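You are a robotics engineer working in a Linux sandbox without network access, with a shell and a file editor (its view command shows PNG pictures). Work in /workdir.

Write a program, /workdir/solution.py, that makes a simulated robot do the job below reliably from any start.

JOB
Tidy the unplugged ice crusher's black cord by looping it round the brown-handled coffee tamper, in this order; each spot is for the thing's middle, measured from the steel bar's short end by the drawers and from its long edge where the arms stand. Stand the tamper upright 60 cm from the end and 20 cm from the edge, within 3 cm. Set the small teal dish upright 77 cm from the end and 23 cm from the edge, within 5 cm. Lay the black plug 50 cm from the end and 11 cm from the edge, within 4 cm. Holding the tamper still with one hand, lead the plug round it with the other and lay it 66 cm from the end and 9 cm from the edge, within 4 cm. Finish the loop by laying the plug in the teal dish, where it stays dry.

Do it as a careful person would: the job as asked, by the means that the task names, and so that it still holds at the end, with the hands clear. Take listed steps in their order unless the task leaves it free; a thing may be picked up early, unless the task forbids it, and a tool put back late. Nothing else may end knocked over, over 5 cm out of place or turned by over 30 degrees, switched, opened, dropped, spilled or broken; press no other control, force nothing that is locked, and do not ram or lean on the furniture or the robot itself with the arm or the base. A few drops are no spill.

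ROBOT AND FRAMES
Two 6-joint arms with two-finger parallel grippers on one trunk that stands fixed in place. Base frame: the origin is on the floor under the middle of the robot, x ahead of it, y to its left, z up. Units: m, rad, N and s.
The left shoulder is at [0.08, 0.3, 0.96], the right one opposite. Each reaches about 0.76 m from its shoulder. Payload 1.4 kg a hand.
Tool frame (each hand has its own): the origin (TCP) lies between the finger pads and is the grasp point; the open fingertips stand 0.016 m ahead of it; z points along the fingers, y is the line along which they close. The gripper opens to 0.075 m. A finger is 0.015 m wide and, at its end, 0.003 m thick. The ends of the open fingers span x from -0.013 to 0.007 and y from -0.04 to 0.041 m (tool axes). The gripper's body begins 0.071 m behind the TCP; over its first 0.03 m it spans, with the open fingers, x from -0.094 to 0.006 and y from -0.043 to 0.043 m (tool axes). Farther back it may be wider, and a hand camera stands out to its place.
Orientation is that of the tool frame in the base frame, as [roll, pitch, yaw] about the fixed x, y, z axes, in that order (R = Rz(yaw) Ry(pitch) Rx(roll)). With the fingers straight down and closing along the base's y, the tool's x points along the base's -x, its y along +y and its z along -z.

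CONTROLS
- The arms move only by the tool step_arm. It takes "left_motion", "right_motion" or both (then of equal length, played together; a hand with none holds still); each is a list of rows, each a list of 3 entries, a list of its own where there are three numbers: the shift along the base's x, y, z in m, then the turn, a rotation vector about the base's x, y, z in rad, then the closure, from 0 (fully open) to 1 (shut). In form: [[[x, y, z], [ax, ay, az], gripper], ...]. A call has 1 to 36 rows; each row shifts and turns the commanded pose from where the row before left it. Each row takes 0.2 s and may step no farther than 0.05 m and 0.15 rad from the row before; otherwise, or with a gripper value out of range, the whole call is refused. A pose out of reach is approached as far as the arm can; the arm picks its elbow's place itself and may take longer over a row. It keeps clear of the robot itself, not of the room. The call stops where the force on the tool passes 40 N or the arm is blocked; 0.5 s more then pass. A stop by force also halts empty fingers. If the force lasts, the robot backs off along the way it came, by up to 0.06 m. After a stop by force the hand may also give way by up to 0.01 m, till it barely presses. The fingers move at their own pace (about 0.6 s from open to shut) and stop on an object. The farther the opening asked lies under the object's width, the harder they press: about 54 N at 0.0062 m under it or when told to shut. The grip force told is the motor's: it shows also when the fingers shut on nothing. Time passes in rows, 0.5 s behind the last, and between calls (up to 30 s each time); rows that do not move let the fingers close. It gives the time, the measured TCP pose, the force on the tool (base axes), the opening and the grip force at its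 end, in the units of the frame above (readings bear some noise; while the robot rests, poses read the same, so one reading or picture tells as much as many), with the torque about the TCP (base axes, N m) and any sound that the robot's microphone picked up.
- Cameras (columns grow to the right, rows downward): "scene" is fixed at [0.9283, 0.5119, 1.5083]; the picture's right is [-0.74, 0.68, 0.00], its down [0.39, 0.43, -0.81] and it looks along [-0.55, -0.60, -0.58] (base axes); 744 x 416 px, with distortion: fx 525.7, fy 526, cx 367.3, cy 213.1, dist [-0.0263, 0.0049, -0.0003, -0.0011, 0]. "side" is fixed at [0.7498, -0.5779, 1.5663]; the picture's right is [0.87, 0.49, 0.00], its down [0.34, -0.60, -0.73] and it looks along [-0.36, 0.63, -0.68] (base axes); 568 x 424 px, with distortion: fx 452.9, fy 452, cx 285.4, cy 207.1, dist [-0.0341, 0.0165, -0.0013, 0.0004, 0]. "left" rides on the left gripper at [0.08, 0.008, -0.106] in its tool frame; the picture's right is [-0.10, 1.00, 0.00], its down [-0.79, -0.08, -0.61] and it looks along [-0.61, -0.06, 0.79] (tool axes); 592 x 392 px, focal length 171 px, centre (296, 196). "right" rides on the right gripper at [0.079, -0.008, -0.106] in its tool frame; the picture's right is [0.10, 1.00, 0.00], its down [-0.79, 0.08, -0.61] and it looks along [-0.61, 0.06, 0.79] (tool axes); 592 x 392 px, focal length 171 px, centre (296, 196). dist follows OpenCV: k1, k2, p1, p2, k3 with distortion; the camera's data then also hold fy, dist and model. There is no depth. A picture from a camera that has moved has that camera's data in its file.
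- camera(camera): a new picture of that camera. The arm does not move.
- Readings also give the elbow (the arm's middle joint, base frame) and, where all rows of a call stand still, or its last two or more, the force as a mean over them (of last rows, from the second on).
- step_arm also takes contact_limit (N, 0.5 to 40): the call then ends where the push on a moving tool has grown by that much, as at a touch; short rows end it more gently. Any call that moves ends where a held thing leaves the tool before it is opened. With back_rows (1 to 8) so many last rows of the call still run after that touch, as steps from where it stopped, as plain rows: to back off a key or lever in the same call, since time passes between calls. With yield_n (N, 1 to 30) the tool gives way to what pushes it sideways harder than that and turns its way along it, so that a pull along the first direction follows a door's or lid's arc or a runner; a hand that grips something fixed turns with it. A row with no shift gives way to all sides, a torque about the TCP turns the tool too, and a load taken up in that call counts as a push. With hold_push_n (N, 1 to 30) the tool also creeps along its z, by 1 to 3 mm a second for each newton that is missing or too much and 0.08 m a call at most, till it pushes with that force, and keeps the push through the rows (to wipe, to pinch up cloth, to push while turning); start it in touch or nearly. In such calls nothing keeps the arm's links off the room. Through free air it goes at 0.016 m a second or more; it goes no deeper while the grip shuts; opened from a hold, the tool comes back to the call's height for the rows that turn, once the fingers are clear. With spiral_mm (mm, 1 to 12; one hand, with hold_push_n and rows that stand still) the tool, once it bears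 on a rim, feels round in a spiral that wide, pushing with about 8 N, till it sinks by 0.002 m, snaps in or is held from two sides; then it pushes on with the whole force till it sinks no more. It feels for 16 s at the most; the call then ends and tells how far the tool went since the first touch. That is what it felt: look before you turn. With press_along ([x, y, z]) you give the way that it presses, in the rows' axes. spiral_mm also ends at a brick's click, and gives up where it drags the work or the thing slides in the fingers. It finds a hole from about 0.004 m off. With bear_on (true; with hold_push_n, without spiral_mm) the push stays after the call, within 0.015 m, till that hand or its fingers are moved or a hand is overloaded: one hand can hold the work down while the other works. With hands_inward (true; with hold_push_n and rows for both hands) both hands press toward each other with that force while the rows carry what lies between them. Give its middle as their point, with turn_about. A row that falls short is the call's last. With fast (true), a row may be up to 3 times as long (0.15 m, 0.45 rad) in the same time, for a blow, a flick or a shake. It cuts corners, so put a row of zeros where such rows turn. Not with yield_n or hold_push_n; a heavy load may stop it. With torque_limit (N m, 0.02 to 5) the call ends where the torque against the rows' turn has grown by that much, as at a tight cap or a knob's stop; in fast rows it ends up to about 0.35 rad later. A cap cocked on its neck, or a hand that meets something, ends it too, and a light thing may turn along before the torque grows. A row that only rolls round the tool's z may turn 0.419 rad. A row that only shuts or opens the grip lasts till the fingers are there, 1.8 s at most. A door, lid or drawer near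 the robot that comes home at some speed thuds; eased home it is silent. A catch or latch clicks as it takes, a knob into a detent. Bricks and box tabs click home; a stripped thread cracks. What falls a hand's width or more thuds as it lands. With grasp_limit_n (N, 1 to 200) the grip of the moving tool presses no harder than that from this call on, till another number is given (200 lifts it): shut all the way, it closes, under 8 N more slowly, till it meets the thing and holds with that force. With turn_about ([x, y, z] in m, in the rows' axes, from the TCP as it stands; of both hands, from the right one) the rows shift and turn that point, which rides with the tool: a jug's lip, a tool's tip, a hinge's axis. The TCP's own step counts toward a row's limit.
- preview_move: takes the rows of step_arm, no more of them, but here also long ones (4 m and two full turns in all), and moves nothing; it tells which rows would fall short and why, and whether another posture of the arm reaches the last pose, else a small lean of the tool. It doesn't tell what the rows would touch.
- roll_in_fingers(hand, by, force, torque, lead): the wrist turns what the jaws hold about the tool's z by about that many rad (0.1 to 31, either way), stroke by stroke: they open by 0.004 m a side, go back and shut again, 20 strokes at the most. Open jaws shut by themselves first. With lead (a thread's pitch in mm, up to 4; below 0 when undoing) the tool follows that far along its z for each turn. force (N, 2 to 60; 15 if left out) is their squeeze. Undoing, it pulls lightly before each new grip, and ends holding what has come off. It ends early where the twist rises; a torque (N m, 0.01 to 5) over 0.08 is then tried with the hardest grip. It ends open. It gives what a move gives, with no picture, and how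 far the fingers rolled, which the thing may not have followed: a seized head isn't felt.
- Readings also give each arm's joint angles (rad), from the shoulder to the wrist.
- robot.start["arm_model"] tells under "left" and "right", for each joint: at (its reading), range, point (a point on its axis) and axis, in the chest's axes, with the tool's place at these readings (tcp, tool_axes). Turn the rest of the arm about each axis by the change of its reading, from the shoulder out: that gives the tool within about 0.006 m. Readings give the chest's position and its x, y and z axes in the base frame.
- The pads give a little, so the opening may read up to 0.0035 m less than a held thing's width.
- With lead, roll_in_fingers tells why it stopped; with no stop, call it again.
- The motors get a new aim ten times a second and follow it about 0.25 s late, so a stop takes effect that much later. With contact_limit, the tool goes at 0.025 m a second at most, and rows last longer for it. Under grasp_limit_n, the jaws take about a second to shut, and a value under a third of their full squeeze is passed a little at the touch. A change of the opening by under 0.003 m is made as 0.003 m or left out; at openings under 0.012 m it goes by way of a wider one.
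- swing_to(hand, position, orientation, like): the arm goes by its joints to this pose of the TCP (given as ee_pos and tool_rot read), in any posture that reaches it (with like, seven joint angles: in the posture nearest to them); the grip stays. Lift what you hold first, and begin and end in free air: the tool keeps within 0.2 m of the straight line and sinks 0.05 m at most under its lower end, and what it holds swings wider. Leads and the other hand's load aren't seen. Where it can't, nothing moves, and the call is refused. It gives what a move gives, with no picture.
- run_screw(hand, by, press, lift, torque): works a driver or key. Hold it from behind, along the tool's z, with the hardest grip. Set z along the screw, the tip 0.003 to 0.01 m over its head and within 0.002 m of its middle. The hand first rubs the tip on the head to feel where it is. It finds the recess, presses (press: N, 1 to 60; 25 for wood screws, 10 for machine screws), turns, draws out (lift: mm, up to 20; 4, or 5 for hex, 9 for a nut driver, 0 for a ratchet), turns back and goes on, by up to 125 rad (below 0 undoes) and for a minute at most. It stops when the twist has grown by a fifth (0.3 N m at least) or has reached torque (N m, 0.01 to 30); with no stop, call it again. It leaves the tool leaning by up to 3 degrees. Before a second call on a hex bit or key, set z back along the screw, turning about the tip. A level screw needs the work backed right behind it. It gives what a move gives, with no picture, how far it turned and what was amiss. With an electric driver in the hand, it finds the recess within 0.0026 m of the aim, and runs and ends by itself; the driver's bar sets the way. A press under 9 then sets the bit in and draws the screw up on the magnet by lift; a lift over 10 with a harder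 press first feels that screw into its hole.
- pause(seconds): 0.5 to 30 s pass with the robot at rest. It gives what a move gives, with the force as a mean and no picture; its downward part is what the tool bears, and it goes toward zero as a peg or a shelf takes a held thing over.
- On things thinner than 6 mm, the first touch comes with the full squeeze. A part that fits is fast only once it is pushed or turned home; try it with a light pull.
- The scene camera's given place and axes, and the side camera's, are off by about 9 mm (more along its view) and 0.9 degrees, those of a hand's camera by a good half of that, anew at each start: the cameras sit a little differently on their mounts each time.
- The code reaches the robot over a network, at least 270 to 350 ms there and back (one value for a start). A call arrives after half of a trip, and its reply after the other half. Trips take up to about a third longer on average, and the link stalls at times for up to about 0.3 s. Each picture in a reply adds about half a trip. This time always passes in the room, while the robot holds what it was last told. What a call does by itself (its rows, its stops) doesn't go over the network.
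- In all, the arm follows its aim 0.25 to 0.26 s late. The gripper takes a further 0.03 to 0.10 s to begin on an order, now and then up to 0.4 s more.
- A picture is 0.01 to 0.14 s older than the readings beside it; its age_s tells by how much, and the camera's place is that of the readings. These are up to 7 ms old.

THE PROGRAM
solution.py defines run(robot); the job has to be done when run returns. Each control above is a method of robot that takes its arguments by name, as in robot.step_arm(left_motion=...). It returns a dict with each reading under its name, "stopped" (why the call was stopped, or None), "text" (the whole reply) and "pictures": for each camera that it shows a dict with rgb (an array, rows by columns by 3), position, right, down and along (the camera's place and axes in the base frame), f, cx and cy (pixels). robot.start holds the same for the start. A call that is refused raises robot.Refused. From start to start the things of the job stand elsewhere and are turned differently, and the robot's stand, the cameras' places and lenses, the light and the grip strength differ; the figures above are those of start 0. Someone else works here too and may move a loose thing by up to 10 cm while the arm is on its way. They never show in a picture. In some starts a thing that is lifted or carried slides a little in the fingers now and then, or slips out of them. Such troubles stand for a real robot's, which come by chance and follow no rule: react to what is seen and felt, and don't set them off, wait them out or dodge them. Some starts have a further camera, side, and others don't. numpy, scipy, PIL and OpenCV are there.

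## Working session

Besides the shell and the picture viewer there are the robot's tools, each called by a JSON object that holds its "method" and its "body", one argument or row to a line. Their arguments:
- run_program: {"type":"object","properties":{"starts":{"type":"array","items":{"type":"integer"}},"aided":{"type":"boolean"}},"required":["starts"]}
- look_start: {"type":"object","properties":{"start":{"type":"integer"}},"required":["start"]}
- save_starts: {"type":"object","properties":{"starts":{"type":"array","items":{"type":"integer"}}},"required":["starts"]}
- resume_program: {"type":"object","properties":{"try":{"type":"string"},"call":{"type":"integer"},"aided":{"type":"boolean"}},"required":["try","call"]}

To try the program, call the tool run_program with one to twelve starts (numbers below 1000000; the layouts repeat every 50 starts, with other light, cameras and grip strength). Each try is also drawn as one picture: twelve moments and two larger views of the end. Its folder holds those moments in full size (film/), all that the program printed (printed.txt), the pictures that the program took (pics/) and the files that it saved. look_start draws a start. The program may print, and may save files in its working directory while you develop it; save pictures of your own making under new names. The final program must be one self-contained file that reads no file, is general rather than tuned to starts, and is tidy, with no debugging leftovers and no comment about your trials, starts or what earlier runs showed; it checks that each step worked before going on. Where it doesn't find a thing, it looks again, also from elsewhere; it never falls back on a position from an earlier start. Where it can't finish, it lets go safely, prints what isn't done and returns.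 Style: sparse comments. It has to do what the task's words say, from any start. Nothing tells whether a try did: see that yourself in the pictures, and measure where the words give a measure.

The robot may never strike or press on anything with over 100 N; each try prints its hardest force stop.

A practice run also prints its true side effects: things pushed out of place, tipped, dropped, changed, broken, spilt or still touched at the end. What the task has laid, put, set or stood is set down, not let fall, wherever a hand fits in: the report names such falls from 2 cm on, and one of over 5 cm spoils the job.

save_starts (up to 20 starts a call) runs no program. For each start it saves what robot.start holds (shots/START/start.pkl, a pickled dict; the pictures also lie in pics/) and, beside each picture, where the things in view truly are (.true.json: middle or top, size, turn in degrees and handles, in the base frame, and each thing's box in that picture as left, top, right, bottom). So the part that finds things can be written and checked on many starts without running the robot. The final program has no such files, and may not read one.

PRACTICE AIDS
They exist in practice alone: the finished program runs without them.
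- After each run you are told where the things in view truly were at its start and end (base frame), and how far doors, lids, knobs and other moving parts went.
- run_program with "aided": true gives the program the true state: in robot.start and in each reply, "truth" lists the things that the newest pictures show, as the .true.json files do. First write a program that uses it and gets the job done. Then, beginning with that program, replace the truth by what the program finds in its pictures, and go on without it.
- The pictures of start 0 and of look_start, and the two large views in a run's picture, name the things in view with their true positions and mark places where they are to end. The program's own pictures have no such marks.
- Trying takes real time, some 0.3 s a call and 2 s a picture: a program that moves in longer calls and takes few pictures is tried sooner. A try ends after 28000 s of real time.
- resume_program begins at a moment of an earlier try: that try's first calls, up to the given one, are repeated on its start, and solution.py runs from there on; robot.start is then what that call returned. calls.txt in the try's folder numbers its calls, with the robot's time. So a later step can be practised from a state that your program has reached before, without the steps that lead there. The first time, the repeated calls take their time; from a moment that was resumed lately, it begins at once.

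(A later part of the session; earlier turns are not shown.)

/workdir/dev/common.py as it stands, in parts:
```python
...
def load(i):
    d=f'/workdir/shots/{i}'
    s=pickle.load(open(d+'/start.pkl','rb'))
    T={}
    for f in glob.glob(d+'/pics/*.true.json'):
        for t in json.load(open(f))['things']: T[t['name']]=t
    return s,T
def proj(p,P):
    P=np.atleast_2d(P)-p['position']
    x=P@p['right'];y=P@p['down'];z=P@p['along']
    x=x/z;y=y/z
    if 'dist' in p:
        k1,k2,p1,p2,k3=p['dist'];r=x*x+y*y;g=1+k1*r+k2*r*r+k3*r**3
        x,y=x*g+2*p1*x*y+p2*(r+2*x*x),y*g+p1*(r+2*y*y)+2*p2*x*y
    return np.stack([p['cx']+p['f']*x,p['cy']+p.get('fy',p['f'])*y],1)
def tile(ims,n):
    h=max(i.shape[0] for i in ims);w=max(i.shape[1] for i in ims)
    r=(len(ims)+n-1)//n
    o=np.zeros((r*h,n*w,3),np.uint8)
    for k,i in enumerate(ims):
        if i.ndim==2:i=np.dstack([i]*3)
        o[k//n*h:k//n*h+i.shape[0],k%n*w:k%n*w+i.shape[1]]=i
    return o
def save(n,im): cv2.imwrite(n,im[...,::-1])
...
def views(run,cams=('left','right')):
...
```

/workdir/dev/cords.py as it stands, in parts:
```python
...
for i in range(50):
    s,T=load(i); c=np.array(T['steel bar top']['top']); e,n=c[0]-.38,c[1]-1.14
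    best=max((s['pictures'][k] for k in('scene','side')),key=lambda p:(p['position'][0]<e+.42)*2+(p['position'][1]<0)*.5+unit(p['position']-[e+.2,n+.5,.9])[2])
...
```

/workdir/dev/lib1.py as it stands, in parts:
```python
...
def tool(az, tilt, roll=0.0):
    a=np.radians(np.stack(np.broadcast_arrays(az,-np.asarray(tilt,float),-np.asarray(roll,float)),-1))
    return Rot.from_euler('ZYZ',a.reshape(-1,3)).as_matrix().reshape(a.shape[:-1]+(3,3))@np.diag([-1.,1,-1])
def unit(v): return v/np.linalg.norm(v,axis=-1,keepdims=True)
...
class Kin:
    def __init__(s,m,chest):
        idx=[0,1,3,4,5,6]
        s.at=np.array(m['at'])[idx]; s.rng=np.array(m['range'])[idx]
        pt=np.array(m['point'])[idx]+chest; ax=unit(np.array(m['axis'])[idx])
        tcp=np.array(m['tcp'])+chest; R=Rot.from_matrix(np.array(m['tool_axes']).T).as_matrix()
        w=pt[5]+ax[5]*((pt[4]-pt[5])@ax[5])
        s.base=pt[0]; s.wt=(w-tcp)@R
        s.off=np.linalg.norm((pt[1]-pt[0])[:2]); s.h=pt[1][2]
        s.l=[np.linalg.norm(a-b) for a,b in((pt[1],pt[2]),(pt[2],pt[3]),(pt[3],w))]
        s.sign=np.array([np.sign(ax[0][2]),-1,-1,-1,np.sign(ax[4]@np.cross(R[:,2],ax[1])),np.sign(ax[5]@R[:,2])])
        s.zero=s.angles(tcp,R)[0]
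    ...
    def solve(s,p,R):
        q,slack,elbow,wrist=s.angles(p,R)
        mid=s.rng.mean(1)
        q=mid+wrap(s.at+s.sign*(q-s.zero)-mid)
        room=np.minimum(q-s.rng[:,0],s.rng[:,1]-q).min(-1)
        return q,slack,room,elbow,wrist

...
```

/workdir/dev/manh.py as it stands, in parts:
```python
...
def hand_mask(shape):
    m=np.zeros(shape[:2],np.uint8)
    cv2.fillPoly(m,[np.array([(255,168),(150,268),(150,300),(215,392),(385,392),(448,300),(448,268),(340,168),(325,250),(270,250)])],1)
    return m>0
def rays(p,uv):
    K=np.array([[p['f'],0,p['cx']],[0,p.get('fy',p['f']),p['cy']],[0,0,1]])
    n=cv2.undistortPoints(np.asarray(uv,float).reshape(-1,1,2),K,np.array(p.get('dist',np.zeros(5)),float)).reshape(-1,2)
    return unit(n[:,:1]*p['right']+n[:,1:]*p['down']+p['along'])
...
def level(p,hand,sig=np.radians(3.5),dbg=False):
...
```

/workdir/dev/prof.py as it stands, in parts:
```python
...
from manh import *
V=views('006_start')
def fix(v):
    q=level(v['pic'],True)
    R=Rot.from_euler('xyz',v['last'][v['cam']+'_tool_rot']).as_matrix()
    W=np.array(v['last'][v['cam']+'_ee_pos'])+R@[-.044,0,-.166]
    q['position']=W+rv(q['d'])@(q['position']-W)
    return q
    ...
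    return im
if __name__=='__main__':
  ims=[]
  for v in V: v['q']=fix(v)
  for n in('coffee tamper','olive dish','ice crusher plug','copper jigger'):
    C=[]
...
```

View /workdir/view/m.png

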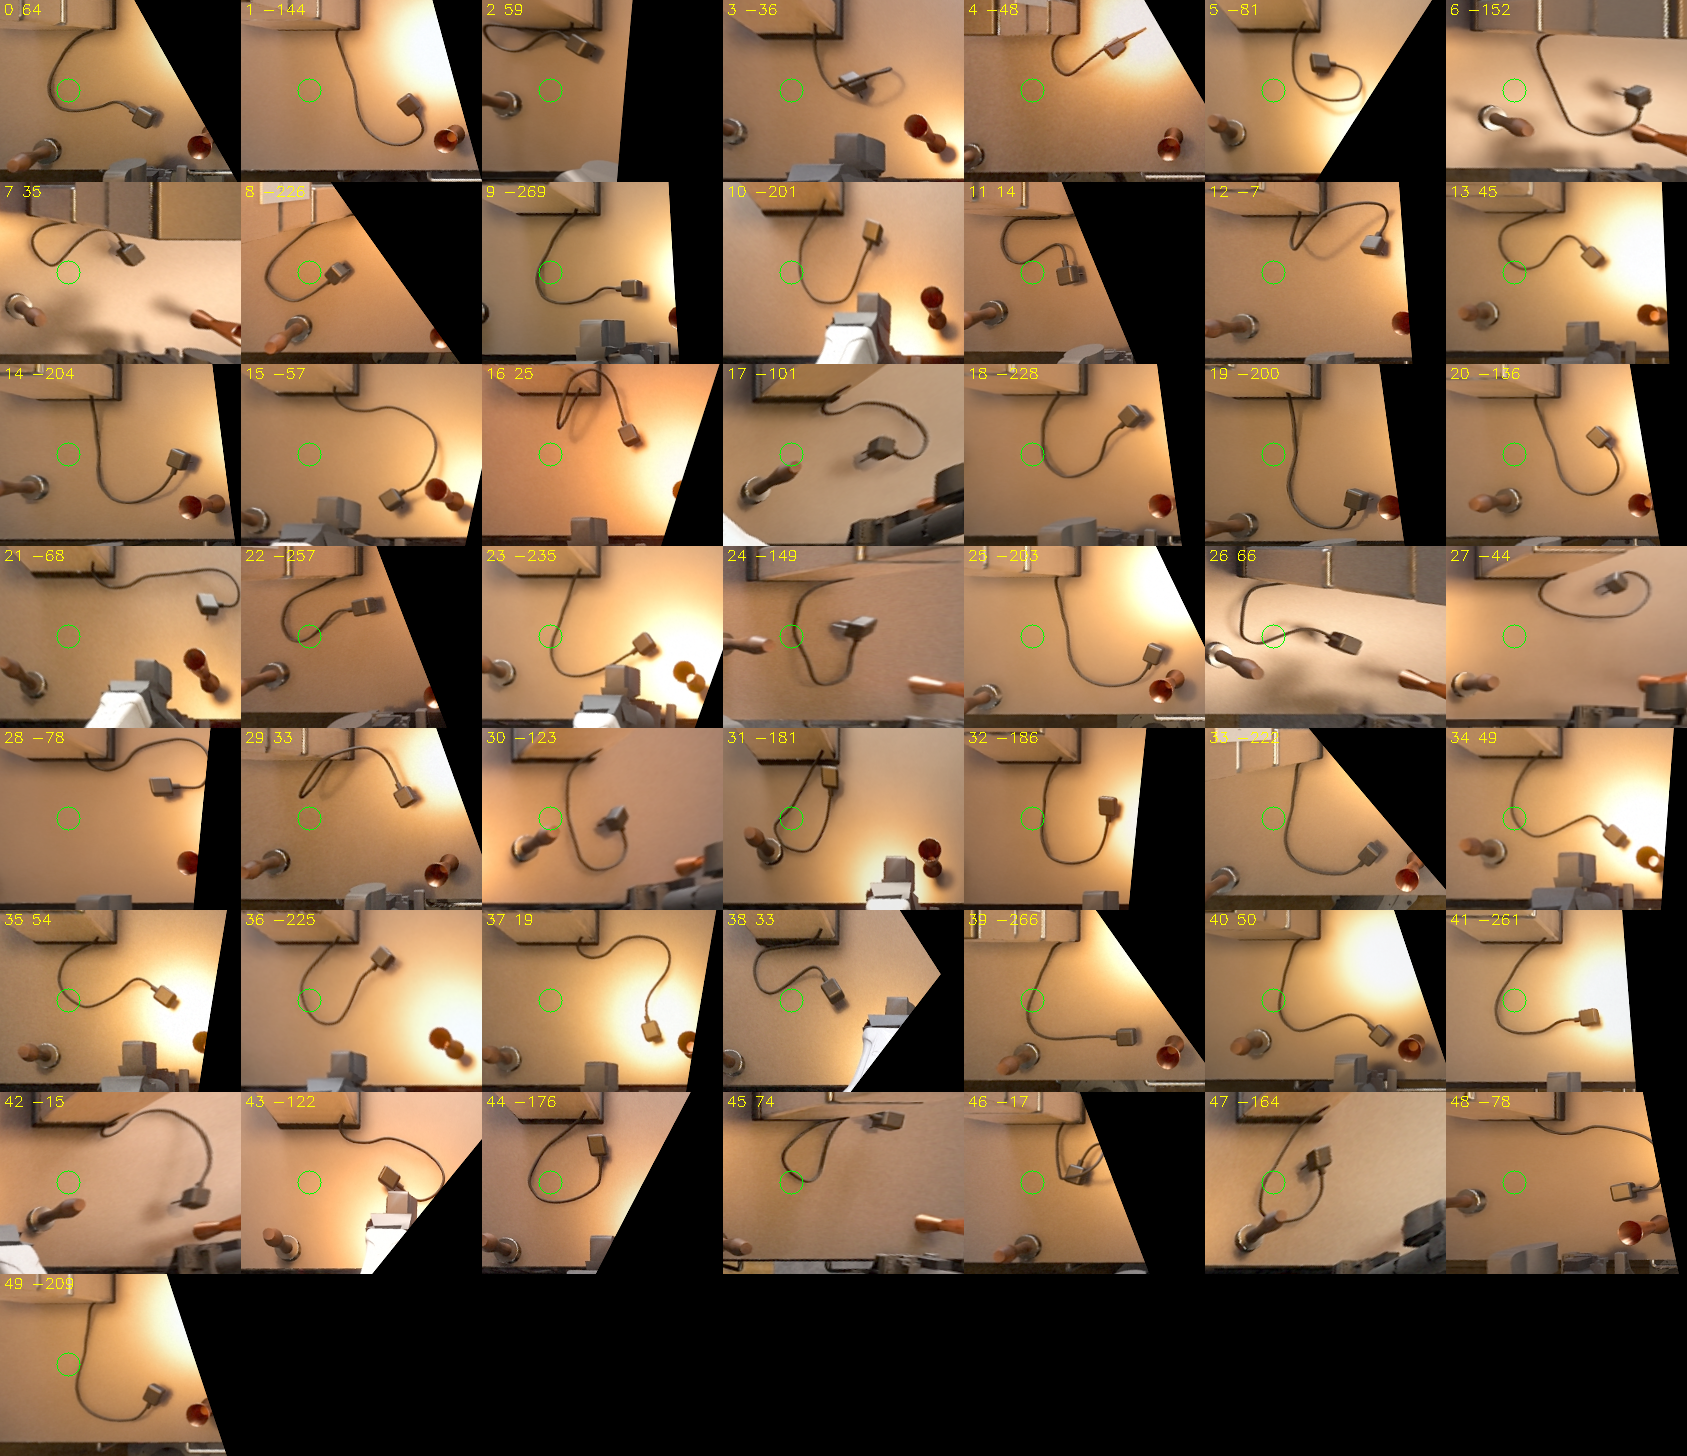

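```bash
cd /workdir; cat > dev/hand.py <<'E'
import sys; sys.path.insert(0,'/workdir/dev')
from manh import *
def spheres(k,p,R,w):
    S=[]
    for s in(-1,1):
        S+=[(-.003,s*(w/2+.003),.008,.008),(-.008,s*(w/2+.006),-.012,.013),(-.02,s*(w/2+.011),-.04,.02),(-.03,s*(w/2+.012),-.063,.022),(-.02,s*.025,-.086,.027),(-.07,s*.025,-.086,.027)]
    S+=[(-.044,0,-.125,.034),(-.044,0,-.166,.045),(.08,0,-.106,.02),(.045,0,-.115,.012),(.015,0,-.12,.012)]
    S=np.array(S); C=p+S[:,:3]@R.T
    q,sl,room,el,wr=k.solve(p,R)
    A=[np.r_[wr+t*(el-wr),.05] for t in(0,.25,.5,.75,1)]
    return np.vstack([np.c_[C,S[:,3]],A])
ims=[]
for i,c,h in[(11,'scene','right'),(18,'scene','right'),(5,'scene','left'),(13,'scene','right'),(0,'scene','left'),(2,'scene','left')]:
    s,T=load(i);p=level(s['pictures'][c],False,np.radians(1))
    k=Kin(s['arm_model'][h],np.array(s['chest position']))
    P=np.array(s[h+'_ee_pos']);R=Rot.from_euler('xyz',s[h+'_tool_rot']).as_matrix()
    sc=2.2
    im=cv2.resize((255*(p['rgb']/255.)**.5).astype(np.uint8),None,fx=sc,fy=sc,interpolation=cv2.INTER_CUBIC)
    for S in spheres(k,P,R,.075):
        u=proj(p,S[:3])[0]*sc; r=S[3]*p['f']/((S[:3]-p['position'])@p['along'])*sc
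        cv2.circle(im,tuple(u.astype(int)),int(r),(0,255,0),1)
    u=(proj(p,P+[0,0,.13])[0]*sc).astype(int)
    im=cv2.copyMakeBorder(im,240,240,240,240,0)
    ims.append(im[u[1]:u[1]+480,u[0]:u[0]+480])
save('/workdir/view/m.png',tile(ims,3))
E
python3 dev/hand.py
```

```text
(no output)
```

View /workdir/view/m.png

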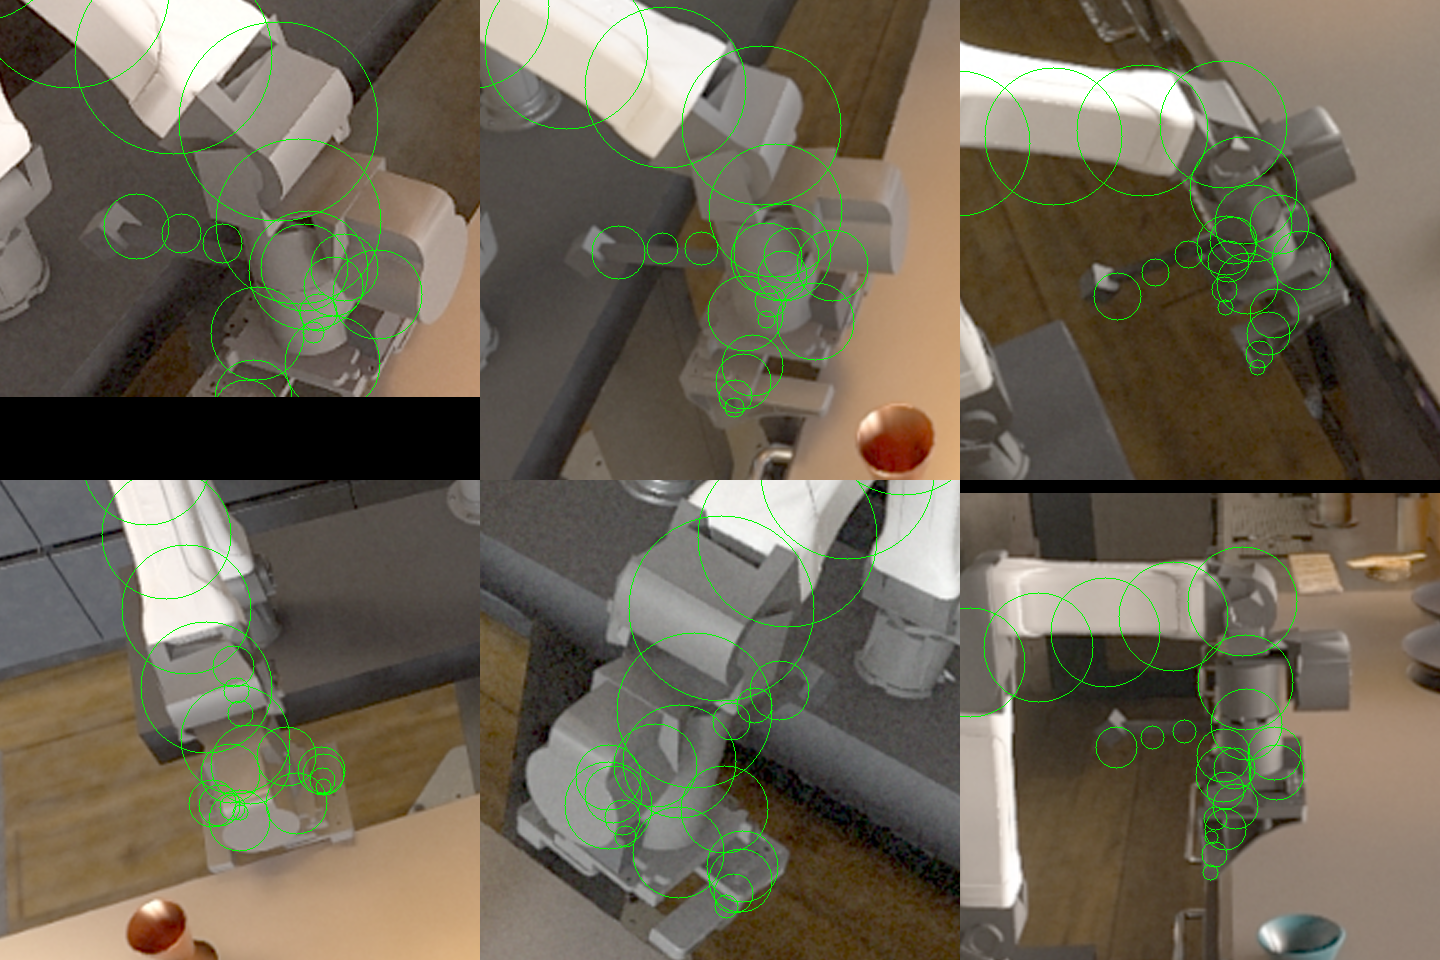

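```bash
cd /workdir; cat > dev/sil.py <<'E'
import sys; sys.path.insert(0,'/workdir/dev')
from prof import *
from scipy import ndimage as ndi, optimize
TOP=.9
def lathe(prof):
    a=np.linspace(0,2*np.pi,32,endpoint=False)
    rings=[np.c_[r*np.cos(a),r*np.sin(a),np.full(32,z)] for z,r in prof]
    return [np.vstack(p) for p in zip(rings,rings[1:])]
SH={'coffee tamper':lathe([(0,.0275),(.014,.0275),(.014,.013),(.038,.011),(.068,.018),(.088,.011)]),
'olive dish':lathe([(0,.028),(.037,.045)]),'copper jigger':lathe([(0,.02),(.033,.011),(.086,.023)])}
def outline(p,parts,n=80):
    U=[proj(p,P) for P in parts]; lo=np.vstack(U).min(0); s=200/np.ptp(np.vstack(U),axis=0).max()
    m=np.zeros((210,210),np.uint8)
    for u in U: cv2.fillConvexPoly(m,cv2.convexHull(np.round(((u-lo)*s+4)*16).astype(np.int32)),1,8,4)
    c=max(cv2.findContours(m,cv2.RETR_EXTERNAL,cv2.CHAIN_APPROX_NONE)[0],key=len)[:,0].astype(float)
    c=ndi.gaussian_filter1d(c,2,axis=0,mode='wrap');t=np.roll(c,-2,0)-np.roll(c,2,0)
    i=np.linspace(0,len(c),n,endpoint=False).astype(int)
    return (c[i]-4)/s+lo,np.arctan2(t[i,1],t[i,0])+np.pi/2
def edges(p,tau=.03):
    L=np.log(cv2.GaussianBlur(p['rgb'].astype(np.float32),(0,0),.8)+20)
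    gx=cv2.Sobel(L,cv2.CV_32F,1,0)/8;gy=cv2.Sobel(L,cv2.CV_32F,0,1)/8
    xx,yy,xy=(gx*gx).mean(2),(gy*gy).mean(2),(gx*gy).mean(2)
    nrm=cv2.dilate(xx+yy,np.ones((5,5)))+tau**2
    return np.dstack([(xx-yy)/nrm,2*xy/nrm])
def samp(E,u):
    return cv2.remap(E,u[None,:,0].astype(np.float32),u[None,:,1].astype(np.float32),cv2.INTER_LINEAR)[0]
HM=hand_mask((392,592))
def truecam(v):
    q=v['q'];E=edges(q);E[HM]=0
    items=[]
    for n in SH:
        c=np.array(v['T'][n]['centre'])*[1,1,0]+[0,0,TOP]
        if (c-q['position'])@q['along']<.05: continue
        u,a=outline(q,[P+c for P in SH[n]])
        ok=(u[:,0]>0)&(u[:,0]<591)&(u[:,1]>0)&(u[:,1]<391)
        if ok.mean()<.8 or HM[u[ok,1].astype(int),u[ok,0].astype(int)].mean()>.3: continue
        r=rays(q,u); mid=c+[0,0,.03]-q['position']
        P=q['position']+r*(mid@mid/(r@mid))[:,None]
        items.append((P,np.c_[np.cos(2*a),np.sin(2*a)]))
    if len(items)<2: return None
    P=np.vstack([i[0] for i in items]);C=np.vstack([i[1] for i in items])
    def f(d,E): return -(samp(E,proj(q,P-d))*C).sum(1).mean()
    Eb=cv2.GaussianBlur(E,(0,0),1.5)
    g=np.arange(-.015,.016,.003);G=np.stack(np.meshgrid(g,g,g),-1).reshape(-1,3)
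    d=G[np.argmin([f(d,Eb) for d in G])]
    for EE in(Eb,E):
        r=optimize.minimize(f,d,args=(EE,),method='Nelder-Mead',options=dict(initial_simplex=d+np.vstack([np.zeros(3),np.eye(3)*.002]),xatol=1e-4));d=r.x
    return d,-r.fun,len(items)
def edgepos(q,T):
    E=edges(q);E[HM]=0;c=np.array(T['steel bar top']['top']);out=[]
    for ax in(0,1):
        offs=np.arange(-.03,.03,.001);sc=[]
        for o in offs:
            t=np.linspace(0,1,100)[:,None]
            P=c+[-.36+o,-1.14,0]+t*[0,1.2,0] if ax==0 else c+[-.36,-1.14+o,0]+t*[.7,0,0]
            P=P[(P-q['position'])@q['along']>.03]
            if len(P)<5: sc.append(0);continue
            u=proj(q,P);d=u[-1]-u[0];n=unit(np.array([-d[1],d[0]]))
            L=np.log(cv2.cvtColor(q['rgb'],cv2.COLOR_RGB2GRAY).astype(np.float32)+20);L[HM]=np.nan
            ok=(u[:,0]>3)&(u[:,0]<588)&(u[:,1]>3)&(u[:,1]<388)
            sc.append(abs(np.nanmean(samp(L,u[ok]+n)-samp(L,u[ok]-n))) if ok.sum()>20 else 0)
        sc=np.nan_to_num(sc);out.append(round(offs[np.argmax(sc)]*1000) if max(sc)>.1 else None)
    return out
if __name__=='__main__':
    V=views('006_start')
    for run in sorted({v['run'] for v in V}):
      for h in('left','right'):
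        for v in V:
            if v['run']!=run or v['cam']!=h or v['k']==0: continue
            v['q']=fix(v);r=truecam(v)
            if r and r[1]>.35:
                R=Rot.from_euler('xyz',v['last'][h+'_tool_rot']).as_matrix()
                v['q']['position']=v['q']['position']+r[0]
                print(run[4:],h[0],v['k'],'d',(r[0]*1000).round().astype(int),'tool',(r[0]@R*1000).round().astype(int),round(r[1],2),r[2],'rot',np.degrees(v['q']['d']@R).round(1),edgepos(v['q'],v['T']))
E
python3 dev/sil.py 2>/dev/null
```

```text
start12 l 3 d [-10   4   8] tool [  5   1 -12] 0.43 3 rot [ 0.1 -3.9 -0.3] [0, -16]
start12 l 6 d [-8  1  7] tool [ 5 -3 -9] 0.42 2 rot [-0.1 -3.8 -0.5] [0, -16]
start12 l 9 d [-8  4 10] tool [ -1  -1 -13] 0.35 3 rot [ 0.4 -3.7 -0.3] [3, -30]
start12 l 12 d [-11   2   7] tool [  5  -1 -12] 0.41 2 rot [ 0.2 -3.9  0. ] [None, -30]
start12 l 15 d [-10  -1  10] tool [ -2  -5 -13] 0.39 2 rot [-3.2 -0.9 -0.6] [-1, None]
start12 l 21 d [-11   2   9] tool [ -1  -8 -11] 0.41 2 rot [-1.5 -3.   0.6] [-1, -4]
start12 l 24 d [-11   4   8] tool [  7   4 -12] 0.4 2 rot [ 0.  -3.8 -0.1] [0, -4]
start12 l 27 d [-10   4   7] tool [  5   0 -12] 0.4 3 rot [ 0.2 -3.9 -0.4] [1, -23]
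start12 r 4 d [ 9 -3  4] tool [-9 -3  1] 0.49 3 rot [-2.2  2.7 -0. ] [1, -4]
start12 r 22 d [ 9 -2  3] tool [-10  -1   1] 0.45 3 rot [-2.7  2.7 -0.2] [1, -3]
start12 r 25 d [ 10 -11   3] tool [ -6 -13   1] 0.42 2 rot [-1.8  3.1 -0.2] [None, None]
start12 r 28 d [8 1 4] tool [-9  1  1] 0.48 3 rot [-2.2  2.7 -0.2] [1, -7]
start3 l 3 d [1 3 3] tool [-1  3 -2] 0.46 3 rot [-1.5  2.5 -1.7] [1, -9]
start3 l 9 d [2 5 1] tool [ 0  6 -1] 0.42 3 rot [-1.4  2.7 -1.6] [2, -19]
start3 l 12 d [2 1 2] tool [-3  2 -1] 0.38 3 rot [-1.2  2.6 -1.4] [2, -22]
start3 l 18 d [ 1 -2  5] tool [ 0 -3 -4] 0.49 2 rot [-3.4  0.4 -1.4] [-1, None]
start3 l 24 d [3 0 5] tool [-5  0 -4] 0.44 2 rot [-1.2  2.6 -1.5] [1, -9]
start3 l 27 d [1 4 3] tool [-2  4 -2] 0.45 3 rot [-1.5  2.6 -1.7] [1, -12]
start3 r 4 d [ 1 -7  0] tool [-1 -7  0] 0.43 3 rot [-1.9  0.6 -2.7] [1, -2]
start3 r 25 d [  2 -15   0] tool [  2 -15  -2] 0.36 2 rot [-1.5  0.8 -2.6] [-2, None]
start3 r 28 d [ 1 -7  0] tool [ 0 -7  1] 0.42 3 rot [-1.8  0.6 -2.8] [-5, -3]
start7 l 3 d [-11   9   2] tool [10  5 -9] 0.39 3 rot [-1.4 -0.1 -3.7] [0, -19]
start7 l 6 d [-8  5  9] tool [  7   0 -11] 0.47 2 rot [-1.8  0.1 -3.8] [1, -24]
start7 l 9 d [-9  8 -3] tool [11  2 -6] 0.47 2 rot [-1.4  0.2 -3.4] [0, -15]
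start7 l 12 d [-10   5   5] tool [  6   2 -11] 0.39 2 rot [-1.3  0.3 -3.3] [None, -19]
start7 l 21 d [-6 10  2] tool [  6   1 -10] 0.43 2 rot [-1.7  1.3 -3.6] [0, -5]
start7 l 24 d [-11   6   8] tool [  7   5 -12] 0.42 2 rot [-1.1  0.3 -3.6] [0, -30]
start7 l 27 d [-11   6   6] tool [  7   2 -12] 0.44 3 rot [-1.7  0.4 -3.6] [-1, -3]
start7 r 4 d [-1 -1  0] tool [ 1 -1 -1] 0.46 3 rot [-0.4  1.  -4.2] [1, -5]
start7 r 22 d [ 2 -2 -1] tool [-1 -1  2] 0.45 2 rot [-0.6  1.1 -4.4] [1, -4]
start7 r 25 d [ 3 -6 -2] tool [ 1 -7  2] 0.36 2 rot [-0.2  1.3 -4.2] [None, None]
start7 r 28 d [ 1 -2  0] tool [-1 -2  1] 0.47 3 rot [-0.5  1.1 -4.4] [1, -3]
```

```bash
cd /workdir; cat > dev/fing.py <<'E'
import sys; sys.path.insert(0,'/workdir/dev')
from sil import *
V=views('006_start')
ims=[]
for run in sorted({v['run'] for v in V}):
  for h in('left','right'):
    W=[v for v in V if v['run']==run and v['cam']==h and v['k']>0]
    im=np.mean([v['pic']['rgb']**.5 for v in W],0);im=np.clip(im*19,0,255).astype(np.uint8)
    v=W[0];p=v['pic'];R=Rot.from_euler('xyz',v['last'][h+'_tool_rot']).as_matrix();P=np.array(v['last'][h+'_ee_pos'])
    print(run,h,((p['position']-P)@R).round(4),(p['right']@R).round(3),(p['along']@R).round(3))
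    sc=2.2;im=cv2.resize(im,None,fx=sc,fy=sc,interpolation=cv2.INTER_CUBIC)
    for X in[(0,0,0),(0,.0375,.016),(0,-.0375,.016),(.007,.0375,-.06),(.007,-.0375,-.06)]:
        u=(proj(p,P+R@X)[0]+.5)*sc-.5;cv2.circle(im,tuple(np.round(u).astype(int)),2,(0,255,0),-1)
    ims.append(im[int(150*sc):int(330*sc),int(140*sc):int(460*sc)])
save('/workdir/view/m.png',tile(ims,2))
E
python3 dev/fing.py 2>/dev/null
```

```text
006_start12 left [ 0.0801  0.0066 -0.1066] [-0.098  0.995 -0.002] [-0.61  -0.059  0.79 ]
006_start12 right [ 0.0793 -0.0068 -0.1063] [0.096 0.995 0.001] [-0.609  0.057  0.791]
006_start3 left [ 0.0786  0.0082 -0.1073] [-0.099  0.995  0.001] [-0.611 -0.062  0.789]
006_start3 right [ 0.079  -0.0077 -0.1058] [0.094 0.996 0.002] [-0.609  0.056  0.791]
006_start7 left [ 0.079   0.0074 -0.1062] [-0.1    0.995  0.   ] [-0.61  -0.062  0.79 ]
006_start7 right [ 0.0802 -0.0077 -0.1068] [0.096 0.995 0.001] [-0.61   0.058  0.79 ]
```

View /workdir/view/m.png

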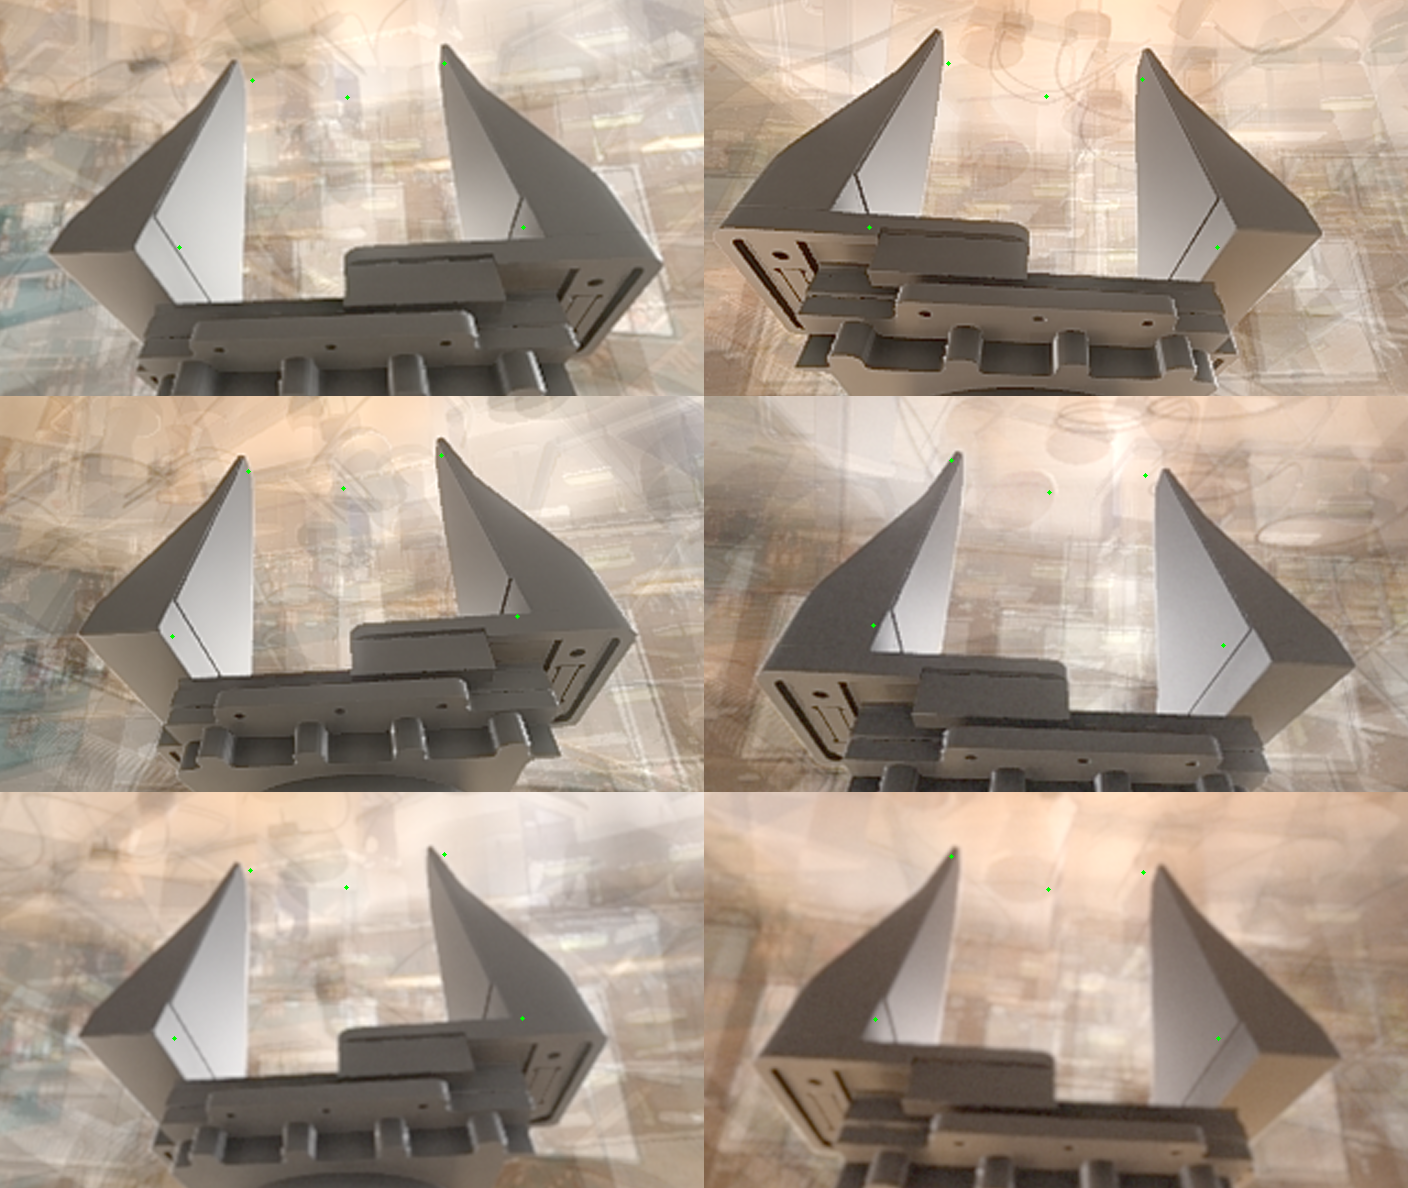

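```bash
cd /workdir; mkdir -p src; cat > src/a_head.py <<'E'
"""Loop the ice crusher's cord round the tamper and lay its plug in the dish."""
from dataclasses import dataclass, field

import cv2
import numpy as np
from scipy import ndimage, optimize, sparse
from scipy.sparse import csgraph
from scipy.spatial.transform import Rotation

TOP = 0.9
UP = np.array([0.0, 0.0, 1.0])
OPEN = 0.075
SIDES = ("left", "right")

# Spots as (from the long edge, from the short end).
TAMPER_SPOT, DISH_SPOT = (0.20, 0.60), (0.23, 0.77)
FIRST_SPOT, SECOND_SPOT = (0.11, 0.50), (0.09, 0.66)
ASIDE_SPOT = (0.085, 0.41)
# The bar's fronts stand 2 cm proud of its top; spots are measured from between the two.
PROUD = 0.015


class Trouble(Exception):
    pass


def unit(v):
    return v / np.maximum(np.linalg.norm(v, axis=-1, keepdims=True), 1e-9)


def wrap(angle):
    return (angle + np.pi) % (2 * np.pi) - np.pi


def turn(vector):
    vector = np.asarray(vector, float)
    return Rotation.from_rotvec(vector.reshape(-1, 3)).as_matrix().reshape(vector.shape + (3,))


def yawed(angle):
    return turn(np.multiply.outer(angle, UP))


def heading(angle):
    return np.stack([np.cos(angle), np.sin(angle), np.zeros_like(angle)], -1)


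def apply(R, v):
    return np.einsum("...ij,...j->...i", R, v)


def pointing(azimuth, tilt):
    """Tool axes with the fingers tilted from straight down toward an azimuth, closing level."""
    return yawed(azimuth) @ turn(np.multiply.outer(tilt, [0, -1, 0])) @ np.diag([-1.0, 1, -1])


def grid(*axes):
    return np.stack(np.meshgrid(*axes, indexing="ij"), -1).reshape(-1, len(axes))


def apart(a, b):
    return np.linalg.norm((np.asarray(a) - b)[..., :2], axis=-1)

E
cat > src/c_arm.py <<'E'

# ---------------------------------------------------------------- arms

FINGER_BALLS = np.array([(-0.003, 0.002, 0.008, 0.008), (-0.008, 0.005, -0.012, 0.013),
                         (-0.014, 0.011, -0.038, 0.02), (-0.012, 0.016, -0.06, 0.02),
                         (-0.045, 0.01, -0.058, 0.02), (-0.075, 0.01, -0.066, 0.017)])
HAND_BALLS = np.array([(x, y, -0.088, 0.027) for x in (-0.018, -0.07) for y in (-0.025, 0.025)]
                      + [(-0.044, 0, -0.125, 0.036), (-0.044, 0, -0.166, 0.045), (0.015, 0, -0.12, 0.013),
                         (0.045, 0, -0.12, 0.013), (0.086, -0.01, -0.114, 0.02), (0.086, 0.01, -0.114, 0.02)])
TIPS = 4


class Arm:
    """Kinematics in true poses; `skew` and `shift` tell how these differ from the readings."""

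    def __init__(self, side, model, chest):
        used = [i for i, axis in enumerate(model["axis"]) if any(axis)]
        self.side = side
        self.at, self.limits = np.array(model["at"])[used], np.array(model["range"])[used]
        self.points, self.axes = np.array(model["point"])[used] + chest, unit(np.array(model["axis"])[used])
        self.tcp = np.array(model["tcp"]) + chest
        self.tool = Rotation.from_matrix(np.transpose(model["tool_axes"])).as_matrix()
        at, axes = self.points, self.axes
        wrist = at[5] + axes[5] * ((at[4] - at[5]) @ axes[5])
        self.base, self.wrist = at[0], (wrist - self.tcp) @ self.tool
        self.links = np.linalg.norm([at[2] - at[1], at[3] - at[2], wrist - at[3]], axis=1)
        self.signs = np.sign([axes[0, 2], -1, -1, -1, axes[4] @ np.cross(self.tool[:, 2], axes[1]),
                              axes[5] @ self.tool[:, 2]])
        self.zero = self._chain(self.tcp, self.tool)[0]
        self.skew, self.shift = np.eye(3), np.zeros(3)
        self.closure = 0.0
        self.read = None
        self.width = OPEN

    def _chain(self, p, R):
        wrist, along = p + R @ self.wrist, R[..., 2]
        out = unit((wrist - self.base) * [1, 1, 0])
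        across = np.cross(UP, out)
        sideways = (along * across).sum(-1)
        down = unit(along - sideways[..., None] * across)
        knuckle = wrist - self.links[2] * down
        shoulder = np.r_[self.base[:2], self.points[1, 2]] + apart(self.points[1], self.base) * out
        run, rise = ((knuckle - shoulder) * out).sum(-1), (knuckle - shoulder)[..., 2]
        span, (a, b) = np.hypot(run, rise), self.links[:2]
        upper = np.arctan2(rise, run) + np.arccos(np.clip((a * a + span ** 2 - b * b) / (2 * a * span), -1, 1))
        bend = -np.arccos(np.clip((span ** 2 - a * a - b * b) / (2 * a * b), -1, 1))
        back = np.cross(across, down)
        angles = np.stack([np.arctan2(out[..., 1], out[..., 0]), upper, bend,
                           np.arctan2(down[..., 2], (down * out).sum(-1)) - upper - bend,
                           np.arcsin(np.clip(sideways, -1, 1)),
                           np.arctan2(-(R[..., 1] * back).sum(-1), (R[..., 0] * back).sum(-1))], -1)
        elbow = shoulder + a * (np.cos(upper)[..., None] * out + np.sin(upper)[..., None] * UP)
        return angles, a + b - span, elbow, knuckle, wrist - 0.065 * back

    def to_true(self, p, R):
        return p + R @ self.shift, R @ self.skew

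    def to_read(self, p, R):
        R = R @ self.skew.T
        return p - R @ self.shift, R

    @property
    def pose(self):
        return self.to_true(*self.read)

    def joints(self, p, R):
        """Joint angles, and the room left to the limits of reach in metres (negative: out of reach)."""
        angles, slack = self._chain(*self.to_read(p, R))[:2]
        middle = self.limits.mean(1)
        q = middle + wrap(self.at + self.signs * (angles - self.zero) - middle)
        room = np.minimum(q - self.limits[:, 0], self.limits[:, 1] - q).min(-1)
        return q, np.minimum(slack - 0.005, 0.1 * (room - 0.04))

    def pose_at(self, q):
        p, R = self.tcp, self.tool
        for i in reversed(range(6)):
            step = turn(np.multiply.outer(q[..., i] - self.at[i], self.axes[i]))
            p, R = self.points[i] + apply(step, p - self.points[i]), step @ R
        return self.to_true(p, R)

    def balls(self, p, R, width):
        """Balls that cover hand and forearm, the fingertips first."""
        fingers = np.repeat(FINGER_BALLS + [0, width / 2, 0, 0], 2, 0)
        fingers[::2, 1] *= -1
        hand = np.vstack([fingers, HAND_BALLS])
        elbow, knuckle, motor = self._chain(*self.to_read(p, R))[2:]
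        limb = np.stack([motor] + [knuckle + t * (elbow - knuckle) for t in np.linspace(0, 1, 5)], -2)
        centres = np.concatenate([p[..., None, :] + np.einsum("...ij,nj->...ni", R, hand[:, :3]), limb], -2)
        return centres, np.r_[hand[:, 3], 0.045, np.full(5, 0.05)]

    def bearing(self, p):
        return np.arctan2(p[1] - self.base[1], p[0] - self.base[0])

    def outward(self, reach, azimuth, z, tilt):
        azimuth = np.radians(azimuth)
        return np.r_[self.base[:2], z] + reach * heading(azimuth), pointing(azimuth, np.radians(tilt))

E
cat > dev/t2.py <<'E'
import sys,pickle; sys.path.insert(0,'/workdir/dev')
exec(open('/workdir/src/a_head.py').read()+open('/workdir/src/c_arm.py').read())
st=pickle.load(open('/workdir/shots/0/start.pkl','rb'))
A={h:Arm(h,st['arm_model'][h],np.array(st['chest position'])) for h in SIDES}
L,Rr=A['left'],A['right']
p,R=L.outward(.4,-20,1.05,30);q,m=L.joints(p,R);p2,R2=L.pose_at(q);print(p-p2,np.abs(R-R2).max(),m)
for e,n in[(.45,-.69),(.4,-.74),(.4,-.69),(.4,-.64),(.35,-.74),(.35,-.64),(.3,-.74)]:
  for back,zz in((0.,.970),(.006,.975)):
    T=np.array([e+.205,n+.6,zz]);S=np.array([e+.095,n+.66,.93])
    G=np.radians(grid(np.arange(-100,0,4),np.arange(10,80,4),[-30,-15,0,15,30]))
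    R=pointing(G[:,0],G[:,1])@yawed(G[:,2]);p=T-back*R[:,:,2]
    C,r=L.balls(p,R,.036);ok=(L.joints(p,R)[1]>0)&((C[...,2]-r).min(1)>.905)&((np.hypot(np.maximum(apart(C,[e+.235,n+.77,0])-.045,0),np.maximum(C[...,2]-.937,0))-r).min(1)>.005)
    G2=np.radians(grid(np.arange(-30,70,10),np.arange(0,50,5)))
    R2=pointing(G2[:,0],G2[:,1]);p2=S+0*R2[:,:,2];C2,r2=Rr.balls(p2,R2,.06);ok2=(Rr.joints(p2,R2)[1]>0)&((C2[...,2]-r2).min(1)>.905)
    if not ok.any(): print(e,n,'none');continue
    D=(np.linalg.norm(C[ok][:,None,:,None]-C2[ok2][None,:,None],axis=-1)-r[:,None]-r2).min((2,3))
    i,j=np.unravel_index(D.argmax(),D.shape)
    print(e,n,back,ok.sum(),'clear',D.max().round(3),np.degrees(G[ok][i]).round(),np.degrees(G2[ok2][j]).round(), 'by az',{int(round(np.degrees(a))):int(1000*D[:,np.isclose(G2[ok2][:,0],a)].max()) for a in np.unique(G2[ok2][:,0])})
E
python3 dev/t2.py
```

```text
[-2.77855827e-06 -5.94470096e-06 -6.22020972e-06] 5.2256317421944675e-05 0.04418667208147341
0.45 -0.69 0.0 95 clear -0.011 [-56.  74. -30.] [40. 45.] by az {-30: -43, -20: -27, -10: -21, 0: -16, 10: -12, 20: -11, 30: -11, 40: -10, 50: -14, 60: -20}
0.45 -0.69 0.006 160 clear 0.001 [-60.  74.   0.] [20. 45.] by az {-30: -41, -20: -27, -10: -19, 0: -11, 10: -3, 20: 1, 30: -2, 40: -7, 50: -14, 60: -21}
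0.4 -0.74 0.0 148 clear 0.005 [-64.  70.   0.] [10. 45.] by az {-30: -20, -20: -18, -10: -16, 0: -6, 10: 5, 20: 5, 30: -1, 40: -4, 50: -4, 60: -10}
0.4 -0.74 0.006 213 clear 0.021 [-72.  74.   0.] [10. 45.] by az {-30: -22, -20: -18, -10: -1, 0: 14, 10: 20, 20: 13, 30: 7, 40: 2, 50: -2, 60: -5}
0.4 -0.69 0.0 328 clear 0.017 [-72.  70. -15.] [10. 45.] by az {-30: -22, -20: -11, -10: 0, 0: 6, 10: 16, 20: 15, 30: 16, 40: 11, 50: 6, 60: 4}
0.4 -0.69 0.006 393 clear 0.026 [-76.  74. -15.] [10. 45.] by az {-30: -20, -20: -10, -10: 3, 0: 20, 10: 25, 20: 18, 30: 16, 40: 9, 50: 4, 60: 0}
0.4 -0.64 0.0 489 clear 0.022 [-80.  70. -15.] [20. 45.] by az {-30: -38, -20: -19, -10: -6, 0: 11, 10: 17, 20: 22, 30: 20, 40: 14, 50: 10, 60: 6}
0.4 -0.64 0.006 548 clear 0.027 [-80.  74. -15.] [10. 45.] by az {-30: -34, -20: -16, -10: -3, 0: 14, 10: 27, 20: 24, 30: 20, 40: 13, 50: 8, 60: 4}
0.35 -0.74 0.0 386 clear 0.03 [-84.  74. -30.] [20. 45.] by az {-30: -9, -20: 7, -10: 18, 0: 28, 10: 28, 20: 29, 30: 24, 40: 18, 50: 13, 60: 9}
0.35 -0.74 0.006 450 clear 0.031 [-84.  74. -30.] [20. 45.] by az {-30: -6, -20: 9, -10: 20, 0: 30, 10: 30, 20: 31, 30: 24, 40: 17, 50: 12, 60: 7}
0.35 -0.64 0.0 747 clear 0.038 [-92.  74. -30.] [20. 45.] by az {-30: -22, -20: -14, -10: 0, 0: 19, 10: 37, 20: 38, 30: 31, 40: 25, 50: 20, 60: 16}
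0.35 -0.64 0.006 805 clear 0.037 [-88.  74. -30.] [10. 45.] by az {-30: -19, -20: -12, -10: 3, 0: 20, 10: 37, 20: 35, 30: 28, 40: 22, 50: 16, 60: 11}
0.3 -0.74 0.0 622 clear 0.044 [-92.  74. -30.] [10. 45.] by az {-30: 0, -20: 13, -10: 32, 0: 40, 10: 43, 20: 38, 30: 31, 40: 25, 50: 20, 60: 16}
0.3 -0.74 0.006 683 clear 0.041 [-88.  70. -30.] [10. 45.] by az {-30: -1, -20: 12, -10: 29, 0: 38, 10: 40, 20: 35, 30: 28, 40: 22, 50: 16, 60: 11}
```

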